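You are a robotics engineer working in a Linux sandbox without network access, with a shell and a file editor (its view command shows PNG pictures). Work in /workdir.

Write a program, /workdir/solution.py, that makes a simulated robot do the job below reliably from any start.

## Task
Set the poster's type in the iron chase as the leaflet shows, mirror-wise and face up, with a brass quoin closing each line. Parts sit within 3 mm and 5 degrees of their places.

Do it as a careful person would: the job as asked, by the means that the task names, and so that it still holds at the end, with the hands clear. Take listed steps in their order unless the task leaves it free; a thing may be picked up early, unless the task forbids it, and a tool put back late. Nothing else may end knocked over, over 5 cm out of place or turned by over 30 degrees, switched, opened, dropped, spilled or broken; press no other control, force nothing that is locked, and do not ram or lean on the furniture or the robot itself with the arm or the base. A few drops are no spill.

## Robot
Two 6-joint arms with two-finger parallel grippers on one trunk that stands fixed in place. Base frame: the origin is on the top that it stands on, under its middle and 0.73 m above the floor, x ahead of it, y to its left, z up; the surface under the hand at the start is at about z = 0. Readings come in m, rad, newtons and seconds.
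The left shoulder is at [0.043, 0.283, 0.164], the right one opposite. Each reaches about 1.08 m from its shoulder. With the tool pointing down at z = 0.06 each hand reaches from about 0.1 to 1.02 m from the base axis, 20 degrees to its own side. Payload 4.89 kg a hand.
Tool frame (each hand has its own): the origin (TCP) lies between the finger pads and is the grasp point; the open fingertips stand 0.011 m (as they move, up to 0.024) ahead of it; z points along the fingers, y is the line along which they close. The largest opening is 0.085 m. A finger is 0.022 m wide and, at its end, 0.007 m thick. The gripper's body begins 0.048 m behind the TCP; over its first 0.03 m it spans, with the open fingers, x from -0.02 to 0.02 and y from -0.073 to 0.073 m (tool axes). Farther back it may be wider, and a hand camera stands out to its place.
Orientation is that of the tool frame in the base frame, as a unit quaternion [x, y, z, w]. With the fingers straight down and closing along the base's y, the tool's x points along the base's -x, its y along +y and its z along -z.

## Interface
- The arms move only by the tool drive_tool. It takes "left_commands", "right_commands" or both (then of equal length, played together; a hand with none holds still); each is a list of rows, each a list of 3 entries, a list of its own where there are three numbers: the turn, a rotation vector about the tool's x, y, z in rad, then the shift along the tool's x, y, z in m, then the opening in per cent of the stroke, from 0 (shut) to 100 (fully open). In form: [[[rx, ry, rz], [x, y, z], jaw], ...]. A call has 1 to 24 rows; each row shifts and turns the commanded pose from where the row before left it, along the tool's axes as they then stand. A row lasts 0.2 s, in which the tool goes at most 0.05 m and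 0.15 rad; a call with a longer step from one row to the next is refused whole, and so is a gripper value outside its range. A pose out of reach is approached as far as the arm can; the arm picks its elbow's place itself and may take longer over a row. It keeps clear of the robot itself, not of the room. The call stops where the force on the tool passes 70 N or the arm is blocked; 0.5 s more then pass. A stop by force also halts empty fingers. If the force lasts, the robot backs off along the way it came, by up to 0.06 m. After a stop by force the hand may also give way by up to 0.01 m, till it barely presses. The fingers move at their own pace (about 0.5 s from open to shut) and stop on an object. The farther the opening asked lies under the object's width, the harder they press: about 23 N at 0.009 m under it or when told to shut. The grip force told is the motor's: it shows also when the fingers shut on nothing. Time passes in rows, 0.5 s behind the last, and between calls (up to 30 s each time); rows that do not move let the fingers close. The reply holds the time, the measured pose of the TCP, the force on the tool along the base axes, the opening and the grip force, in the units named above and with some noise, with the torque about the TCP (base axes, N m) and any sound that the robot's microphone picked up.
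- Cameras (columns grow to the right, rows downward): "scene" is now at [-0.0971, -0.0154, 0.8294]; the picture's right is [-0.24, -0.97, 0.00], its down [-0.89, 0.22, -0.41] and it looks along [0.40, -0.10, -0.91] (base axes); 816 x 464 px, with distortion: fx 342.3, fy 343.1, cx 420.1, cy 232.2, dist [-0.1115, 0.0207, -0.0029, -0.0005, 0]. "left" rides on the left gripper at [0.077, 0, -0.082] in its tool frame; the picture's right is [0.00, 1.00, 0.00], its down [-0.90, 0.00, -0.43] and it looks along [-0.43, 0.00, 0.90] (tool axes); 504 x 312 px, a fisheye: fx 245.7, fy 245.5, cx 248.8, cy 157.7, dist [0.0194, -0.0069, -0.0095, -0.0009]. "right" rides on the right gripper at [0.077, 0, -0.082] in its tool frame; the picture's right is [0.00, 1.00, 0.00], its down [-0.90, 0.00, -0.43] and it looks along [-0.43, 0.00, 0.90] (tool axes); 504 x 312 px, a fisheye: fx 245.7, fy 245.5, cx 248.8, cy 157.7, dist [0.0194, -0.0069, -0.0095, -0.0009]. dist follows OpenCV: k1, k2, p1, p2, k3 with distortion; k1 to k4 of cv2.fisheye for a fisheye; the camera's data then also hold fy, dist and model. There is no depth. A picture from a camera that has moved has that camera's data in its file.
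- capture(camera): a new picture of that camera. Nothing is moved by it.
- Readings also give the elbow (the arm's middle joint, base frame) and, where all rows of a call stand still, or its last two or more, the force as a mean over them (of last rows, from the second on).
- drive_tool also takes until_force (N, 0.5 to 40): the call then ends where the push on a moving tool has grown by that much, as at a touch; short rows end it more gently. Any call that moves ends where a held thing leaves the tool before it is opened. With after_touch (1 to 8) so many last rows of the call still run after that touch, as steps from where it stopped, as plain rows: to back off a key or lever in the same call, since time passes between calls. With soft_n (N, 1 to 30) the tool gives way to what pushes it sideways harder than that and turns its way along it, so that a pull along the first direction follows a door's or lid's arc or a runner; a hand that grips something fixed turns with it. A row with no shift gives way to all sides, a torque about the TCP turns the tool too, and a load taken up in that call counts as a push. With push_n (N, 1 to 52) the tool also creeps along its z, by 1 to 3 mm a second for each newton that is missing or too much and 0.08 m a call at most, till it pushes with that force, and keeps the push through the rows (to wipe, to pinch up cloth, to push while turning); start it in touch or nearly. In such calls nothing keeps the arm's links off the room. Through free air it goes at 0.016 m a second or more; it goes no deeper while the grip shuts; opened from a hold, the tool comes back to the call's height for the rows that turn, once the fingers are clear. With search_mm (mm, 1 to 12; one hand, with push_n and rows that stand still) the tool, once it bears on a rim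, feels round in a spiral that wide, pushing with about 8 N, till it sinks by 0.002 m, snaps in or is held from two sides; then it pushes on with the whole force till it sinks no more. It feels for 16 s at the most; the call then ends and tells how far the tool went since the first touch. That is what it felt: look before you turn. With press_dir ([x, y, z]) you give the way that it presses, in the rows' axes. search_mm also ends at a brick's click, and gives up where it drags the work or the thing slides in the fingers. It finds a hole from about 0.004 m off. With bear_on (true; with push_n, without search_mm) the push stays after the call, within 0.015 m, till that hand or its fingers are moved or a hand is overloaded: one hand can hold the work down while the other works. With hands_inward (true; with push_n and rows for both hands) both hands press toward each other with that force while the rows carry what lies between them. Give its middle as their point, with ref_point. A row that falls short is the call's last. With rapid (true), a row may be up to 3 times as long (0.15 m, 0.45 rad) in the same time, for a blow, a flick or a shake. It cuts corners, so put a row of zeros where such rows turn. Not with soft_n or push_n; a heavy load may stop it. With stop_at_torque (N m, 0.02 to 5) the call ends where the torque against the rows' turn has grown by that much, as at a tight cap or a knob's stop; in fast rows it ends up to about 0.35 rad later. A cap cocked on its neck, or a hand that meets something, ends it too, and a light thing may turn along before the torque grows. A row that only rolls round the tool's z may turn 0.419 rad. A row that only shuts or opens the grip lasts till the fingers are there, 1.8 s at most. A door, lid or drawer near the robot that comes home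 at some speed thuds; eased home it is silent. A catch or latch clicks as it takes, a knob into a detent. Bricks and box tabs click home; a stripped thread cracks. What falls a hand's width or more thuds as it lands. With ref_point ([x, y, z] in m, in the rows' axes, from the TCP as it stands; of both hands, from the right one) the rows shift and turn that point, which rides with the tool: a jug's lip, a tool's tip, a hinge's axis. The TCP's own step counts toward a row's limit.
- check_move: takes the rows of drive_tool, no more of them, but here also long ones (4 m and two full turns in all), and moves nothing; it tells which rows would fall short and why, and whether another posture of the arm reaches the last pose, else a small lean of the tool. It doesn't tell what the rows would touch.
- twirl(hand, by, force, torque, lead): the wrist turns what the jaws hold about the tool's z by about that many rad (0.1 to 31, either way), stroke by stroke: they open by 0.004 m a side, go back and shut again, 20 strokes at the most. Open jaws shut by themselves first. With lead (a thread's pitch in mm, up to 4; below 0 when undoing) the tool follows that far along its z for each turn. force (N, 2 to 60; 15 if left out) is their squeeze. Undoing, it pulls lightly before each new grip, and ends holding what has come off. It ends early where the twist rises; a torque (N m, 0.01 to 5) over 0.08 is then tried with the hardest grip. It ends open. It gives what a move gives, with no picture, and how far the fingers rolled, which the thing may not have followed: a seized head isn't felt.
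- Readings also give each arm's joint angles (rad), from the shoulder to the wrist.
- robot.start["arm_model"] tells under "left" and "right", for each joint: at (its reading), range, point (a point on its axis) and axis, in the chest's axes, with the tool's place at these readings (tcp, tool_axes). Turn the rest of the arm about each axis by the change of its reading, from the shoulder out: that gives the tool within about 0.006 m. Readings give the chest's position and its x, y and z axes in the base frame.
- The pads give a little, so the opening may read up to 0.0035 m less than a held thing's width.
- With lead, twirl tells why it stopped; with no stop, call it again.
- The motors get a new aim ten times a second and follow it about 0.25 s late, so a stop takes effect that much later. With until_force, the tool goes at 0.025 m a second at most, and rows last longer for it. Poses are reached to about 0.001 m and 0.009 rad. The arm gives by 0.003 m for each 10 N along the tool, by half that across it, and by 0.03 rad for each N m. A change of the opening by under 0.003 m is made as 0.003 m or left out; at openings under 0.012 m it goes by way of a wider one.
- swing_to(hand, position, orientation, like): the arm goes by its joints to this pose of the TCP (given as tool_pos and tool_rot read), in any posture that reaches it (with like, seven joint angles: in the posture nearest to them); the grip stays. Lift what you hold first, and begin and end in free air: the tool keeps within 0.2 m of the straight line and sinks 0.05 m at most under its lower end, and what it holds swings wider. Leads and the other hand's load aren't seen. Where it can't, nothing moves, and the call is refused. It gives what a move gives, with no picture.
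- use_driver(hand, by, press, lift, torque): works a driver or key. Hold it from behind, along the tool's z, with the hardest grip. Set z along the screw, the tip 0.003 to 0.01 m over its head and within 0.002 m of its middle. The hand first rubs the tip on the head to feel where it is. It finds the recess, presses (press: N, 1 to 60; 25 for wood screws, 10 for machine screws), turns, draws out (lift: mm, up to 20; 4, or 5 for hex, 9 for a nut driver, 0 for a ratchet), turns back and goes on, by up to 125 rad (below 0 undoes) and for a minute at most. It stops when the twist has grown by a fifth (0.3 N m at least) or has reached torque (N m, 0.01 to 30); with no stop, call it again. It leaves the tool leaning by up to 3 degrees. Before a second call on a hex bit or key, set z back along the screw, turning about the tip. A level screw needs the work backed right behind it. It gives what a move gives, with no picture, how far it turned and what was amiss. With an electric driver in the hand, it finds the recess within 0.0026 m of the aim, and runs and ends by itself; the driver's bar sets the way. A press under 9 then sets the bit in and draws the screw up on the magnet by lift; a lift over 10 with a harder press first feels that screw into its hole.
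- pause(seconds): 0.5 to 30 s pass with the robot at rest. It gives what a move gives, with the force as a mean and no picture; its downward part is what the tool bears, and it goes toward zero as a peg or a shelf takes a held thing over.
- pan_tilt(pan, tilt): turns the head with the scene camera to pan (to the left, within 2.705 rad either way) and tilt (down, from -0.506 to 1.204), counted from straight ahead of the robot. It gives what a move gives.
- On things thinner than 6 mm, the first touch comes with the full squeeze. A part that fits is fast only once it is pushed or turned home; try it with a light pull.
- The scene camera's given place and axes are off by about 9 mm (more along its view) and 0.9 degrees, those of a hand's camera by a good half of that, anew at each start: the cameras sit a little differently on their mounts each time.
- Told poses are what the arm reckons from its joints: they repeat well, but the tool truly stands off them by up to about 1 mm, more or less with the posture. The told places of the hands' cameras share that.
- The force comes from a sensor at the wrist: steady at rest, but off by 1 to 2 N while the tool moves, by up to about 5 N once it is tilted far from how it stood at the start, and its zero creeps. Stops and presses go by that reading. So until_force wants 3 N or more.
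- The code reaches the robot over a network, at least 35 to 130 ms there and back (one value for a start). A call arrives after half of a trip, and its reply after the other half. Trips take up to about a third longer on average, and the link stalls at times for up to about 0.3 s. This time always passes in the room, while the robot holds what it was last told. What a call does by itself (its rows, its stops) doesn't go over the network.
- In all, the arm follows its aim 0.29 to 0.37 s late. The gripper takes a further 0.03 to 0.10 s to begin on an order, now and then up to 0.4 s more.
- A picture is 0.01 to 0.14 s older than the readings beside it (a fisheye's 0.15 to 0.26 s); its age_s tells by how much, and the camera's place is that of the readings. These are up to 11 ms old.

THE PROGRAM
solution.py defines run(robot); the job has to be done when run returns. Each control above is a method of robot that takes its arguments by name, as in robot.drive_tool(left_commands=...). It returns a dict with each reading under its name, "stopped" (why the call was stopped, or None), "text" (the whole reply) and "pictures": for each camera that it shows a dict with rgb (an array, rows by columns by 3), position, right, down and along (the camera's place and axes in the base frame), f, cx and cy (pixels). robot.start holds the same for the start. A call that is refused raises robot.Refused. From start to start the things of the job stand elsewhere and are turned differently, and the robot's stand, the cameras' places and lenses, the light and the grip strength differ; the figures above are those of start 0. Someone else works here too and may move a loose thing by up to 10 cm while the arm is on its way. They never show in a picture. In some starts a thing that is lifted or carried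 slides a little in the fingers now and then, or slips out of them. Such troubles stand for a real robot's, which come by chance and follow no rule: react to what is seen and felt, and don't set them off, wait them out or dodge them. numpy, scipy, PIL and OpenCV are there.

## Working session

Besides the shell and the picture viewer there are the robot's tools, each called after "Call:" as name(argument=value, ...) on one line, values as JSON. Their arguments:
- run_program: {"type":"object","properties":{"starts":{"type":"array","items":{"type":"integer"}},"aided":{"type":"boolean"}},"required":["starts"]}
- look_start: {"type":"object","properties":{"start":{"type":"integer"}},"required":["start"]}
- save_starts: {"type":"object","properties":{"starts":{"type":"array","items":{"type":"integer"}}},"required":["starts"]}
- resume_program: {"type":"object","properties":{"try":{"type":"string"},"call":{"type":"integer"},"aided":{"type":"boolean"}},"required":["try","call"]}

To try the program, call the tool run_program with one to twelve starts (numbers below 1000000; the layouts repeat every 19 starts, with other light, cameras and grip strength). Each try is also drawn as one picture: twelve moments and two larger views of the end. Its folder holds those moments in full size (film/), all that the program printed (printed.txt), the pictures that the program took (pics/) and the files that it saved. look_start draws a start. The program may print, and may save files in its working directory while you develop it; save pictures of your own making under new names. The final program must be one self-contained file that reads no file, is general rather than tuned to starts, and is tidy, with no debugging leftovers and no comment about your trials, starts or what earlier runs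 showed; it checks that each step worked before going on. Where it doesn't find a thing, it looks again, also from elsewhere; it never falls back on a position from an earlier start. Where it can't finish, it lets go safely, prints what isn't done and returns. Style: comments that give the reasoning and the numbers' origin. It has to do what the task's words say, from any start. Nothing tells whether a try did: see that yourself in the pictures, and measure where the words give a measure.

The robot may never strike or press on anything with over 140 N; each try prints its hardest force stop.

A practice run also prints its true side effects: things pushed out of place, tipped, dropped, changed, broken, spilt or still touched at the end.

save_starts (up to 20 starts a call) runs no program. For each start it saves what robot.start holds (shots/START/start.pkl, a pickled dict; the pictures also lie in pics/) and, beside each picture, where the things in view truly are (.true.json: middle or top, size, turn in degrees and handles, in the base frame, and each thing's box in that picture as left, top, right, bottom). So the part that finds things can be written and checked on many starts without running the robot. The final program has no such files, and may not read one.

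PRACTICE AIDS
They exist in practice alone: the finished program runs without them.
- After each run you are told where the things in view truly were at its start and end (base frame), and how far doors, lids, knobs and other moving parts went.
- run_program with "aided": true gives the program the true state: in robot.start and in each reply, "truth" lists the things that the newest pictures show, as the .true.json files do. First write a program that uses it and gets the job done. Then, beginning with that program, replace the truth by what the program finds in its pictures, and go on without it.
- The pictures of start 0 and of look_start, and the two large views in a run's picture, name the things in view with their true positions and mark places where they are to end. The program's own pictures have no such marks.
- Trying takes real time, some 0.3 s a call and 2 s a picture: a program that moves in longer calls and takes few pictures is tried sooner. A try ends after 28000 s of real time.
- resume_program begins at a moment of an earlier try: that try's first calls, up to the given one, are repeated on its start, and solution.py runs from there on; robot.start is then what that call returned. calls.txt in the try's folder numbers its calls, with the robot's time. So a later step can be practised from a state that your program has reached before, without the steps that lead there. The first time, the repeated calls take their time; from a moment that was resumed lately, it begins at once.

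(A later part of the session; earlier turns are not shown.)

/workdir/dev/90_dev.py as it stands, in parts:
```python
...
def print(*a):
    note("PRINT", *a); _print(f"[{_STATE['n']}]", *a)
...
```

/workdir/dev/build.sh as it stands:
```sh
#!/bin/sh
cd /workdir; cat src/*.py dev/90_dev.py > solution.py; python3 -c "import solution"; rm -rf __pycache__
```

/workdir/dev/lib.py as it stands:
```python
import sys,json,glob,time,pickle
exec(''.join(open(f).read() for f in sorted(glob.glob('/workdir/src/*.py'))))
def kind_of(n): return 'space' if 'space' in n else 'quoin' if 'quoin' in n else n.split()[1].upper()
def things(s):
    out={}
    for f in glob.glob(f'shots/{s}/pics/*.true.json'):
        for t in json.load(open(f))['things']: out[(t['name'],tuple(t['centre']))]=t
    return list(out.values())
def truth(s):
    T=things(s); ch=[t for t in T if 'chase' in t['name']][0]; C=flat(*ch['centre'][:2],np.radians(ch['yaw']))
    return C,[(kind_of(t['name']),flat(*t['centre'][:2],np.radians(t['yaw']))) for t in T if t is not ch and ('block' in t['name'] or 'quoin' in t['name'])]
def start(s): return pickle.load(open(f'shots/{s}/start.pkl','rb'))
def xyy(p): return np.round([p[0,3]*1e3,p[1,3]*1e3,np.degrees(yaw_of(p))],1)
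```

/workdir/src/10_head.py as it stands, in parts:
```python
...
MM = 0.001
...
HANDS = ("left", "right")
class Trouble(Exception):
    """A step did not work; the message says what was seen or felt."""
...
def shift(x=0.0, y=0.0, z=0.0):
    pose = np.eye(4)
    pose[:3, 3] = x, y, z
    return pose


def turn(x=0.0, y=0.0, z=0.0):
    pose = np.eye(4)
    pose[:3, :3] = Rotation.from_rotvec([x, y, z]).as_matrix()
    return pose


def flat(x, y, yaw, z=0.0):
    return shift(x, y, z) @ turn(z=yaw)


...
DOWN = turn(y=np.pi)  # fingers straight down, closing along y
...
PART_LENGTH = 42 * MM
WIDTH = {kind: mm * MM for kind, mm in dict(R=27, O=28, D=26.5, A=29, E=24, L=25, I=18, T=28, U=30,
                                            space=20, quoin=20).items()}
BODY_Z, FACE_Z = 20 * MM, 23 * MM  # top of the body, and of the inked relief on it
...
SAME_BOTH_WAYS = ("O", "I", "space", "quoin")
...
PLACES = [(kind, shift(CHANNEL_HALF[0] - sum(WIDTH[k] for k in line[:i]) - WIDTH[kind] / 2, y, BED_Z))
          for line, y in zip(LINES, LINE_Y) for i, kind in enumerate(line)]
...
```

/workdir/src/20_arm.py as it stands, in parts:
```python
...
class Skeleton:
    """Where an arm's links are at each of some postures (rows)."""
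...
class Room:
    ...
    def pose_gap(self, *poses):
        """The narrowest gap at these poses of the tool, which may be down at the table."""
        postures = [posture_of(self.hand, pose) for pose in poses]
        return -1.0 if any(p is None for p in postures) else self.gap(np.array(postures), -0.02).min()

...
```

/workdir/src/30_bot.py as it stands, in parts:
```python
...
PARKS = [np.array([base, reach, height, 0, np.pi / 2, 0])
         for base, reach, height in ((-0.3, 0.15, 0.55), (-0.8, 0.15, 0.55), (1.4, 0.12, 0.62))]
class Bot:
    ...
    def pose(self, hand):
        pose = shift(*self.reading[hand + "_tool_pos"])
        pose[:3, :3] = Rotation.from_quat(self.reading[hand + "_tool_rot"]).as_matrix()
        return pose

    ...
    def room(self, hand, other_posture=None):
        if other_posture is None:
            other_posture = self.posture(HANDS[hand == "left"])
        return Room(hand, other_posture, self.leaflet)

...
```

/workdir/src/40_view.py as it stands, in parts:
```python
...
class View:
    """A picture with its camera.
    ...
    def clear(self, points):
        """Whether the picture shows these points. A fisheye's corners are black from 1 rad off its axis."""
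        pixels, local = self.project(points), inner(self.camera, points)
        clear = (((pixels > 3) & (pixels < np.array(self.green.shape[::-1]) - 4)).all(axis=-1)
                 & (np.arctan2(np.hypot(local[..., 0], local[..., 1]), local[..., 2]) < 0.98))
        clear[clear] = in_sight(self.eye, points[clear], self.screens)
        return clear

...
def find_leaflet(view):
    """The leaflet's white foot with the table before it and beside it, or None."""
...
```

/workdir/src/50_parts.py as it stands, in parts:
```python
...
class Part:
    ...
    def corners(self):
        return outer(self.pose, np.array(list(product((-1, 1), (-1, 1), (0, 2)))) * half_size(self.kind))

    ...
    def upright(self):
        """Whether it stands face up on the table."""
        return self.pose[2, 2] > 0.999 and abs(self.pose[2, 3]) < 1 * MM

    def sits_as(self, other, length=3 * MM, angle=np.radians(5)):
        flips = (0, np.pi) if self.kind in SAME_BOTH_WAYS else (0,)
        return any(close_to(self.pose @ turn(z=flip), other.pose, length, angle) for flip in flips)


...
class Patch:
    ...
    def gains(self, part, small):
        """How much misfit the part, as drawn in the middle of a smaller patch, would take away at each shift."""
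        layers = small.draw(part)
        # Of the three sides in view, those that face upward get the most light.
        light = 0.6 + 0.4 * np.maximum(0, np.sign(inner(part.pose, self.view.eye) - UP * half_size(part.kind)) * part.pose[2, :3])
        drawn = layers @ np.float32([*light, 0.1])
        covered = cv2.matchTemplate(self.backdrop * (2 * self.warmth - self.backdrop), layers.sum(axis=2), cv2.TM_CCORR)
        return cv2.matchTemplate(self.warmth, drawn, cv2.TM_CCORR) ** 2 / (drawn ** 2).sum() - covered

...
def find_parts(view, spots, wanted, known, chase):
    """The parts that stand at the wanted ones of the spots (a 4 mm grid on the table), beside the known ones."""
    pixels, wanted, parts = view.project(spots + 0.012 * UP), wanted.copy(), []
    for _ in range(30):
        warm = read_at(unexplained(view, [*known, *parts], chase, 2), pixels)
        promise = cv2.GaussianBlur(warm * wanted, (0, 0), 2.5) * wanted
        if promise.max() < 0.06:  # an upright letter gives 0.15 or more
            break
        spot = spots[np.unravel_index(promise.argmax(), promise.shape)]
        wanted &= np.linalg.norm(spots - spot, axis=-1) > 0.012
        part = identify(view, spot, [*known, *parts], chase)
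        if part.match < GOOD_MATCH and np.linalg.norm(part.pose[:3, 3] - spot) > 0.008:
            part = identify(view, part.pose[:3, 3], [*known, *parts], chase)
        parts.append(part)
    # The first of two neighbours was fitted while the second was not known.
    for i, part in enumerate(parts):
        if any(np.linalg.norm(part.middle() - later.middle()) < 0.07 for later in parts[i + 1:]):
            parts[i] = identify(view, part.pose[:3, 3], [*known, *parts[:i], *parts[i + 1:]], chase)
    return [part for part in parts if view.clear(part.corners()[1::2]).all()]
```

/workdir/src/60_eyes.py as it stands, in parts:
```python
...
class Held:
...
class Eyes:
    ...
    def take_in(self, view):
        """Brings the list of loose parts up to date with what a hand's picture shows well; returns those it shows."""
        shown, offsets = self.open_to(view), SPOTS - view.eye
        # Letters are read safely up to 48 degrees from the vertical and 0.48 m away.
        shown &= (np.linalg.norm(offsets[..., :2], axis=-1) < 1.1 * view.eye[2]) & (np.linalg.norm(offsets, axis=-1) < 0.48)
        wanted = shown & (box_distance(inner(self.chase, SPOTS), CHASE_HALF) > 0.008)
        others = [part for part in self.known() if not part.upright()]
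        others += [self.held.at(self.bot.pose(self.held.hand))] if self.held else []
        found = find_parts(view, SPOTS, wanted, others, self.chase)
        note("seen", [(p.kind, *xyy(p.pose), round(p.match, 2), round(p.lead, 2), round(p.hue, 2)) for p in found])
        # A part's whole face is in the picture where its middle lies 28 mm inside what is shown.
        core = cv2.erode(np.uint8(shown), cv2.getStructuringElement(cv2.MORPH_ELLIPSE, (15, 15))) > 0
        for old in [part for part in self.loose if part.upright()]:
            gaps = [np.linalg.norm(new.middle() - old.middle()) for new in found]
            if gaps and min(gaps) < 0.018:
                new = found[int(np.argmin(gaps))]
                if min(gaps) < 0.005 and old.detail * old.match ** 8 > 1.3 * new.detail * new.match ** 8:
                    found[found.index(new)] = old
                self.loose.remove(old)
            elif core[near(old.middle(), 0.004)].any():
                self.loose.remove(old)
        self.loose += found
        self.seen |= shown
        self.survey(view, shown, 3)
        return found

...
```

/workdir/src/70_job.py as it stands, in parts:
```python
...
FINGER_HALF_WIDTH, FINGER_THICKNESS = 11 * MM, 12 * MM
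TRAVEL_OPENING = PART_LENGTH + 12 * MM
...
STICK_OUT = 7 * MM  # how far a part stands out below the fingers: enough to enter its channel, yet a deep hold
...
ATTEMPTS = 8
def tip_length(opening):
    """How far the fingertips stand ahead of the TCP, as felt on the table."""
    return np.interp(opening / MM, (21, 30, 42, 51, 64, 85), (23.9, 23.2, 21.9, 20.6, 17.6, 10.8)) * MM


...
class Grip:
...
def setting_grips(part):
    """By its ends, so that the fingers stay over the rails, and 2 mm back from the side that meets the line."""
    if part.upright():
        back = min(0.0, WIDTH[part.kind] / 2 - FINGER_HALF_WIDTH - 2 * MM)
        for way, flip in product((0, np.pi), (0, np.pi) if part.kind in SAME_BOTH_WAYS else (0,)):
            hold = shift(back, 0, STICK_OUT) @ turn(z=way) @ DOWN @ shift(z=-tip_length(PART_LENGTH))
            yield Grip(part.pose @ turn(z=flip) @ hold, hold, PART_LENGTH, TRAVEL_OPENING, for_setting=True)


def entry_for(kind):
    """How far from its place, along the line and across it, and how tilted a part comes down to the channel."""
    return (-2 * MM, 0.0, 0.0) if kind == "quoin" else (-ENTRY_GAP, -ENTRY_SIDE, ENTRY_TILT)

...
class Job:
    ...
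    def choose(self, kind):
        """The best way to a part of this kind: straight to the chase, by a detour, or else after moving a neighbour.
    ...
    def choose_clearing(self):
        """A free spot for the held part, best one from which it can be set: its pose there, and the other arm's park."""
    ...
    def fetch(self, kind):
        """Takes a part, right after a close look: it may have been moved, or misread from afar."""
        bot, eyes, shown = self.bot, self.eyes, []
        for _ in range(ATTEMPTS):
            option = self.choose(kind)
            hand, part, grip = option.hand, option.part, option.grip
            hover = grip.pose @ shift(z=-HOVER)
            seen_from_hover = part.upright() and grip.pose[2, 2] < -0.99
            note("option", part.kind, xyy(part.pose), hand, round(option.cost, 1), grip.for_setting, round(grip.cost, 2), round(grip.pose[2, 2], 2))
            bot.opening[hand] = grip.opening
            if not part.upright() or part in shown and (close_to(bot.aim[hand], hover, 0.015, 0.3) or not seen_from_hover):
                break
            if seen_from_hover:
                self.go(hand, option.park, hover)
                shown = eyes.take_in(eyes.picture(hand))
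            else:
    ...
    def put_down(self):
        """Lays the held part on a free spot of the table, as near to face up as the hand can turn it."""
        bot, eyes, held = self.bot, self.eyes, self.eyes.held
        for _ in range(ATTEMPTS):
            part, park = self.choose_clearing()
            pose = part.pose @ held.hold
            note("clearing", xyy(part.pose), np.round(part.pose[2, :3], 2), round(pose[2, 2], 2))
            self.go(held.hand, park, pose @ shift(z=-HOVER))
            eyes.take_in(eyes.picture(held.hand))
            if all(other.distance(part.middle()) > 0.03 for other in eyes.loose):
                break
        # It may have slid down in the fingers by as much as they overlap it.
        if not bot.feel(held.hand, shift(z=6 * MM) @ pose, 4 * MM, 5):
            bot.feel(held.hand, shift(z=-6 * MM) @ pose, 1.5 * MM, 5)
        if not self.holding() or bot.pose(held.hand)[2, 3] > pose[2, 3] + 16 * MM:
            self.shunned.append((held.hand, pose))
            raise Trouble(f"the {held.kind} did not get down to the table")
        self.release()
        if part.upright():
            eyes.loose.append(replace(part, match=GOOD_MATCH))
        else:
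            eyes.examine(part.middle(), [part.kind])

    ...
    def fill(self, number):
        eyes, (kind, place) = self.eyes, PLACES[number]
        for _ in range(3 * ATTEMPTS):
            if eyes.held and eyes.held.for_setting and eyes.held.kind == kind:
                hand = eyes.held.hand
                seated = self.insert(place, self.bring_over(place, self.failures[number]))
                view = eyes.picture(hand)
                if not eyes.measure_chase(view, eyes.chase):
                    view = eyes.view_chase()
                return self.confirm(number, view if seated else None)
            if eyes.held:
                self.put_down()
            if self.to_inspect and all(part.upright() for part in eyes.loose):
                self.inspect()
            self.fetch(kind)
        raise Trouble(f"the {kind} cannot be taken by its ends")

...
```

View /workdir/v/d.png

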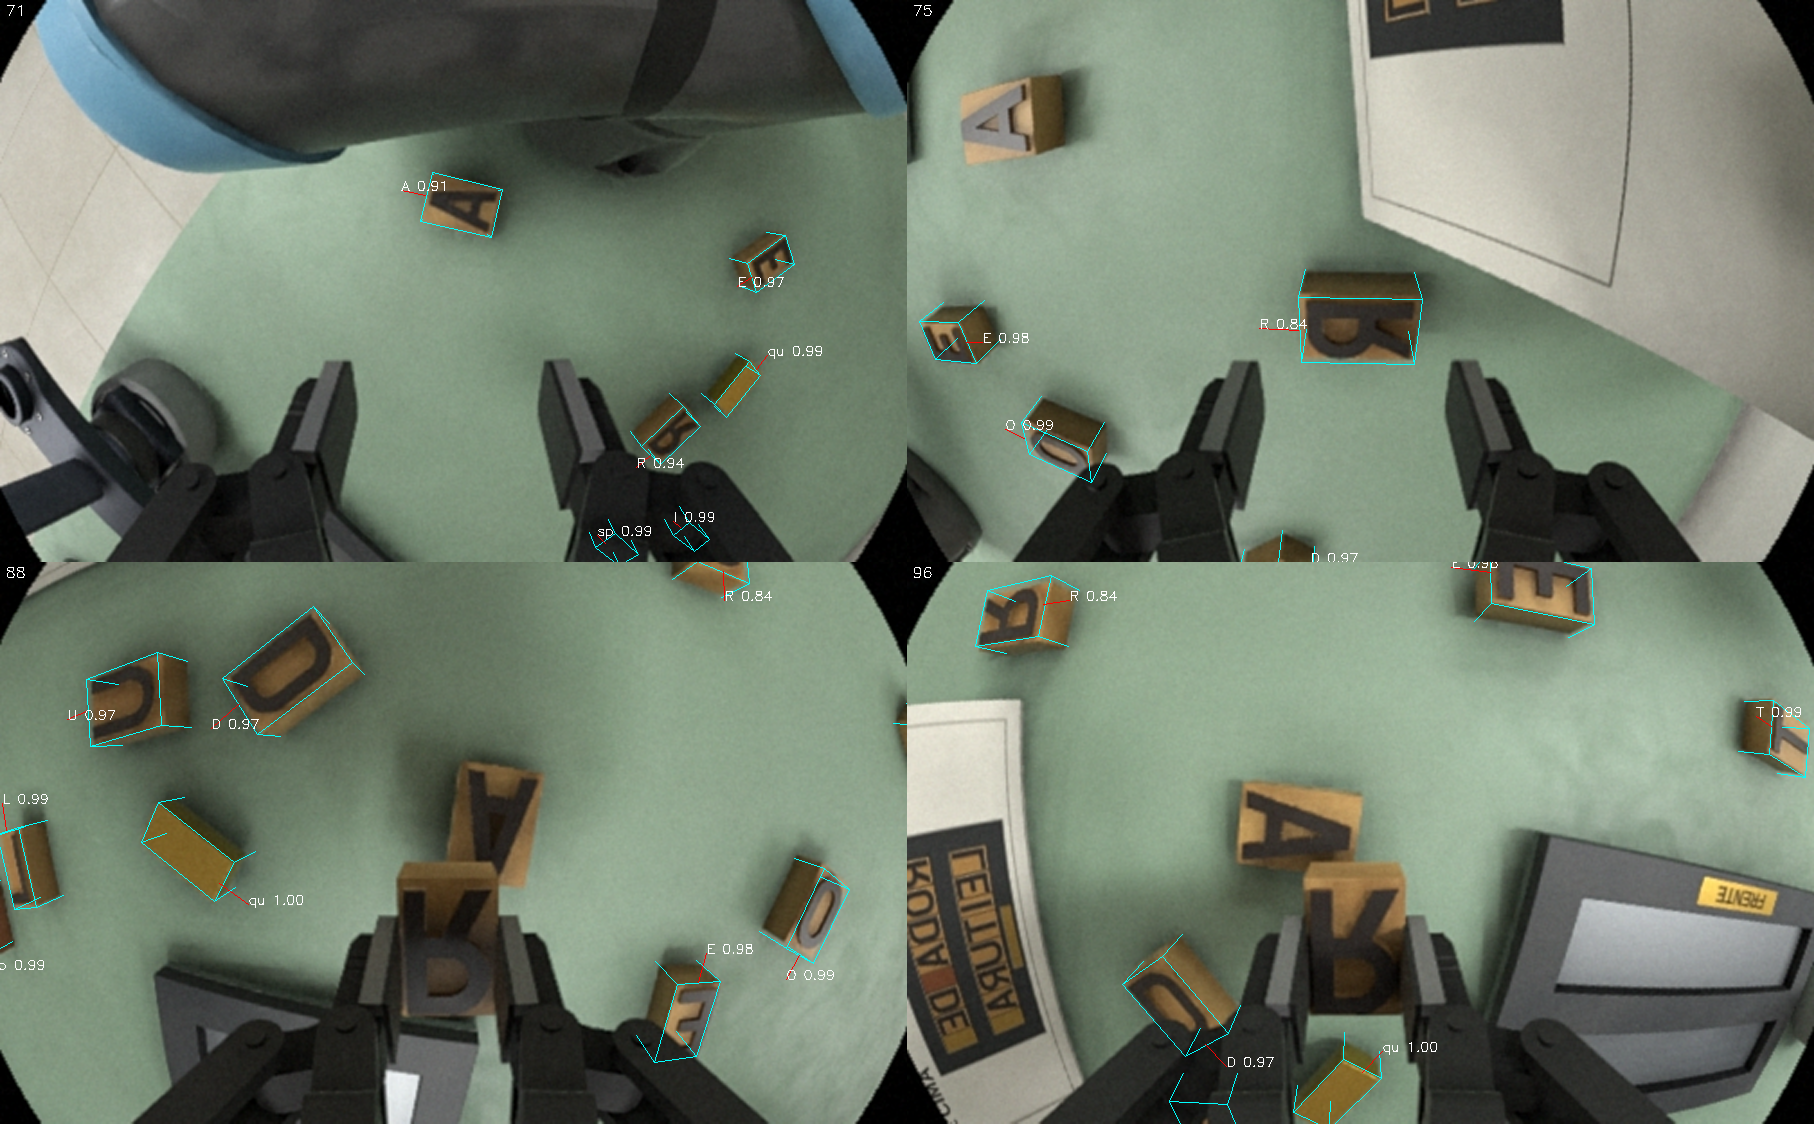

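```bash
cd /workdir && cat > dev/sub.py <<'EOF'
def sub(f,a,b):
    s=open(f).read(); assert s.count(a)==1,(f,a,s.count(a)); open(f,'w').write(s.replace(a,b))
EOF
python3 - <<'EOF'
exec(open('dev/sub.py').read())
f='src/50_parts.py'
sub(f,"** 2 / (drawn ** 2).sum() - covered","** 2 / ((drawn ** 2).sum() + 1) - covered")
sub(f,'''    return [part for part in parts if view.clear(part.corners()[1::2]).all()]
''','''    # One that is partly hidden may be misread, so it only counts as something that is in the way.
    return [part if view.clear(part.corners()[1::2]).all() else replace(part, match=0.0) for part in parts]
''')
f='src/60_eyes.py'
sub(f,'''                if min(gaps) < 0.005 and old.detail * old.match ** 8 > 1.3 * new.detail * new.match ** 8:
                    found[found.index(new)] = old
                self.loose.remove(old)
''','''                if new.match == 0 or (min(gaps) < 0.005 and old.detail * old.match ** 8 > 1.3 * new.detail * new.match ** 8):
                    found[found.index(new)] = old
                elif new.kind == old.kind and new.sits_as(old, 0.008, 0.1):  # two pictures that agree are as good as one
                    new.match = max(new.match, old.match)
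                self.loose.remove(old)
''')
f='src/70_job.py'
sub(f,'''    """By its ends, so that the fingers stay over the rails, and 2 mm back from the side that meets the line."""
    if part.upright():
        back = min(0.0, WIDTH[part.kind] / 2 - FINGER_HALF_WIDTH - 2 * MM)
        for way, flip in product((0, np.pi), (0, np.pi) if part.kind in SAME_BOTH_WAYS else (0,)):
            hold = shift(back, 0, STICK_OUT) @ turn(z=way) @ DOWN @ shift(z=-tip_length(PART_LENGTH))
            yield Grip(part.pose @ turn(z=flip) @ hold, hold, PART_LENGTH, TRAVEL_OPENING, for_setting=True)
''','''    """By its ends, so that the fingers stay over the rails, and 2 mm back from the side that meets the line.

    The hand may lean along the line, which takes it clear of the robot's post or the leaflet.
    """
    flips = (0, np.pi) if part.kind in SAME_BOTH_WAYS else (0,)
    for lean, way, flip in product((0, 0.2, -0.2), (0, np.pi), flips * part.upright()):
        overhang = FINGER_HALF_WIDTH + max(0.0, lean) * (BODY_Z - STICK_OUT) - WIDTH[part.kind] / 2
        hold = (shift(min(0.0, -overhang - 2 * MM), 0, STICK_OUT + abs(lean) * FINGER_HALF_WIDTH) @ turn(y=lean)
                @ turn(z=way) @ DOWN @ shift(z=-tip_length(PART_LENGTH)))
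        yield Grip(part.pose @ turn(z=flip) @ hold, hold, PART_LENGTH, TRAVEL_OPENING, 6 * abs(lean), for_setting=True)
''')
sub(f,"grip.pose[2, 2] < -0.99","grip.pose[2, 2] < -0.96")
sub(f,'''            self.shunned.append((held.hand, pose))
            raise Trouble(f"the {held.kind} did not get down to the table")
''','''            eyes.loose.append(replace(part, match=0.0))  # something seems to lie there
            raise Trouble(f"the {held.kind} did not get down to the table")
''')
sub(f,"for _ in range(3 * ATTEMPTS):","for _ in range(ATTEMPTS):")
EOF
cat > dev/feas4.py <<'EOF'
# plays the choices of all 16 steps on the true layouts, without a robot
exec(open('/workdir/dev/lib.py').read())
def note(*a): pass
class R:
    def __init__(s,st): s.start=st
for s in map(int,sys.argv[1:]):
    st=start(s); job=Job(R(st)); C,P=truth(s); t0=time.time()
    job.bot.leaflet=find_leaflet(View(st['pictures']['scene'])); job.eyes.chase=C
    if job.bot.leaflet is None: print(s,'no leaflet'); continue
    for h in HANDS: job.bot.aim[h]=Skeleton(h,PARKS[0]).tool[0]
    job.eyes.loose=[Part(k,p,1.0) for k,p in P]; job.eyes.search=lambda k:None; out=[]
    for n,(kind,place) in enumerate(PLACES):
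        if not any(p.kind==kind for p in job.eyes.loose): job.eyes.loose.append(Part(kind,flat(.33,.3*np.sign(-C[1,3]),0),1.0)); out.append('(made up)')
        for tries in range(4):
            try: o=job.choose(kind)
            except Trouble as e: out.append(f'{kind}:FAIL'); break
            job.eyes.loose.remove(o.part); job.bot.aim[HANDS[o.hand=='left']]=Skeleton(HANDS[o.hand=='left'],o.park).tool[0]
            job.bot.aim[o.hand]=o.grip.pose
            if o.grip.for_setting:
                job.bot.aim[o.hand]=C@place@o.grip.hold
                g=max(job.bot.room(o.hand,pk).pose_gap(job.bot.aim[o.hand]) for pk in PARKS)
                out.append(f"{kind[:2]}:{o.cost:.0f}{'L' if o.grip.cost else ''}"+(f'[{g*1e3:.0f}]' if g<.02 else '')); break
            job.eyes.held=Held(o.hand,o.part.kind,o.grip.hold,o.grip.span,False)
            part,park=job.choose_clearing(); part.match=1; job.eyes.loose.append(part); job.eyes.held=None
            job.bot.aim[o.hand]=part.pose@o.grip.hold
            out.append(f"<{o.part.kind[:2]} {o.cost:.0f} {o.grip.cost:.1f}>")
        job.eyes.set[n]=Part(kind,C@place,1.0)
    print(s,f'{time.time()-t0:.0f}s',' '.join(out),flush=True)
EOF
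(timeout 550 python3 dev/feas4.py 14 17 0 1 2 3 4 5 6 7 > v/f1.txt 2>&1 &  timeout 550 python3 dev/feas4.py 8 9 10 11 12 13 15 16 18 > v/f2.txt 2>&1; wait); cat v/f1.txt v/f2.txt
```

```text
Traceback (most recent call last):
  File "/workdir/dev/feas4.py", line 15, in <module>
    try: o=job.choose(kind)
           ~~~~~~~~~~^^^^^^
  File "<string>", line 1369, in choose
  File "<string>", line 1343, in best_option
  File "<string>", line 1256, in setting_grips
TypeError: can't multiply sequence by non-int of type 'numpy.bool'
Traceback (most recent call last):
  File "/workdir/dev/feas4.py", line 15, in <module>
    try: o=job.choose(kind)
           ~~~~~~~~~~^^^^^^
  File "<string>", line 1369, in choose
  File "<string>", line 1343, in best_option
  File "<string>", line 1256, in setting_grips
TypeError: can't multiply sequence by non-int of type 'numpy.bool'
```

```bash
cd /workdir && sed -i 's/flips \* part.upright())/flips if part.upright() else ())/' src/70_job.py && (timeout 550 python3 dev/feas4.py 14 17 0 1 2 3 4 5 6 7 > v/f1.txt 2>&1 &  timeout 550 python3 dev/feas4.py 8 9 10 11 12 13 15 16 18 > v/f2.txt 2>&1; wait); cat v/f1.txt v/f2.txt
```

```text
14 5s R:1 O:2 D:1 A:2 sp:1 D:2 E:1[17] qu:3L <L 6 4.5> L:1 E:2 I:3 T:1 U:1 R:1 A:3[14] (made up) qu:3L[20]
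17 6s <R 5 3.5> R:1 O:1 D:1 A:1 sp:1 D:2 E:1 qu:2L L:1 E:3 I:1 T:2L U:1 <R 5 3.5> R:1 (made up) A:1 qu:2[12]
0 4s R:3 O:1 D:1 A:1 <sp 5 4.0> sp:1 D:2 E:1 qu:1 L:1 E:2 I:4L T:1 U:1 R:2 A:3 (made up) qu:2
1 4s R:2 O:1 D:1 A:1 sp:3 D:1 E:2 qu:1 L:1 <E 4 3.5> E:1 I:1 T:3L U:4L R:2L A:3 (made up) qu:2
2 2s R:2 O:2 D:1 A:1 sp:1 D:2 E:1 qu:1 L:1 E:1 I:1 T:2 U:1 R:1 A:4 (made up) qu:1
3 4s R:2 O:1 D:1 A:1 sp:1 D:1 E:2 qu:1 L:1 <E 5 4.0> E:1 I:1 T:1 <U 4 3.5> U:1 R:1 A:2 (made up) qu:1
4 2s R:2 O:1 D:1 A:1 sp:1 D:2 E:1 qu:1 L:1 E:2 I:2 T:1 U:1 R:2L A:4 (made up) qu:2
5 5s R:2 O:1 D:1 A:2 sp:1 D:3 E:2 qu:2 L:2 E:3 I:3L <T 6 4.0> T:1 U:2 R:1 A:2 (made up) qu:1
6 3s R:1 O:2 D:1 A:2 sp:1 D:2 E:2 qu:1 L:1 E:1 I:2 T:1 U:1 <R 3 3.0> R:1 A:3 (made up) qu:1
7 3s R:2 O:1 D:1 A:2 sp:1 D:1 E:1 qu:1 L:1 E:1 I:1 T:1 U:1 R:1 <A 5 4.0> A:1 (made up) qu:1
8 6s R:1 O:1 D:1 A:2 sp:1 D:1 E:2 qu:1 L:1 <E 9 6.1> E:2 I:1 T:1 U:2 R:1 A:3L (made up) qu:1
9 3s R:1 <O 5 4.0> O:1 D:1 A:1 sp:1 D:2 E:1 qu:1 L:2 E:3L I:1 T:1 U:1 R:1 A:1 (made up) qu:2
10 4s R:2 <O 4 3.5> O:1 D:1 A:1 sp:1 D:1 E:2 qu:1 L:2 E:1 I:4L T:1 <U 5 4.0> U:1 R:2 A:1 (made up) qu:2
11 5s R:3 O:1 D:1 A:1 sp:1 <D 5 3.0> D:1 E:1 qu:1 L:1 <E 5 4.0> E:1 I:1 <T 4 3.5> T:1 U:2 R:1 A:2 (made up) qu:1
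12 7s R:2 O:1 D:2 A:1 sp:1 D:3L <E 4 3.5> E:1 qu:1 L:1 <E 5 4.0> E:1 I:1 T:2 U:1 R:2 A:1 (made up) qu:2
13 4s R:1 O:1 D:3 A:1 sp:1 <D 5 4.0> D:1 E:1 qu:1 L:1 E:1 I:2 T:1 U:1 R:1 A:1 (made up) qu:2
15 3s R:1 O:3L D:1 A:1 sp:2 D:2 E:1 qu:1 L:2 E:1 I:1 T:1 U:1 R:3 A:2 (made up) qu:2
16 8s R:2 O:2 D:1 A:1 <sp 6 4.0> sp:1 D:2 E:2 qu:1 L:2 E:2 I:1 T:1 U:1 R:1 <A 5 4.5> A:1 (made up) qu:2
18 10s R:2 O:3 D:1 A:1 sp:2 D:1 E:3 qu:2 <L 7 4.0> L:1 <E 5 4.5> E:1 I:2 T:3 U:2 R:3 A:2 (made up) qu:2
```

```bash
cd /workdir && sh dev/build.sh
```

```text
(no output)
```

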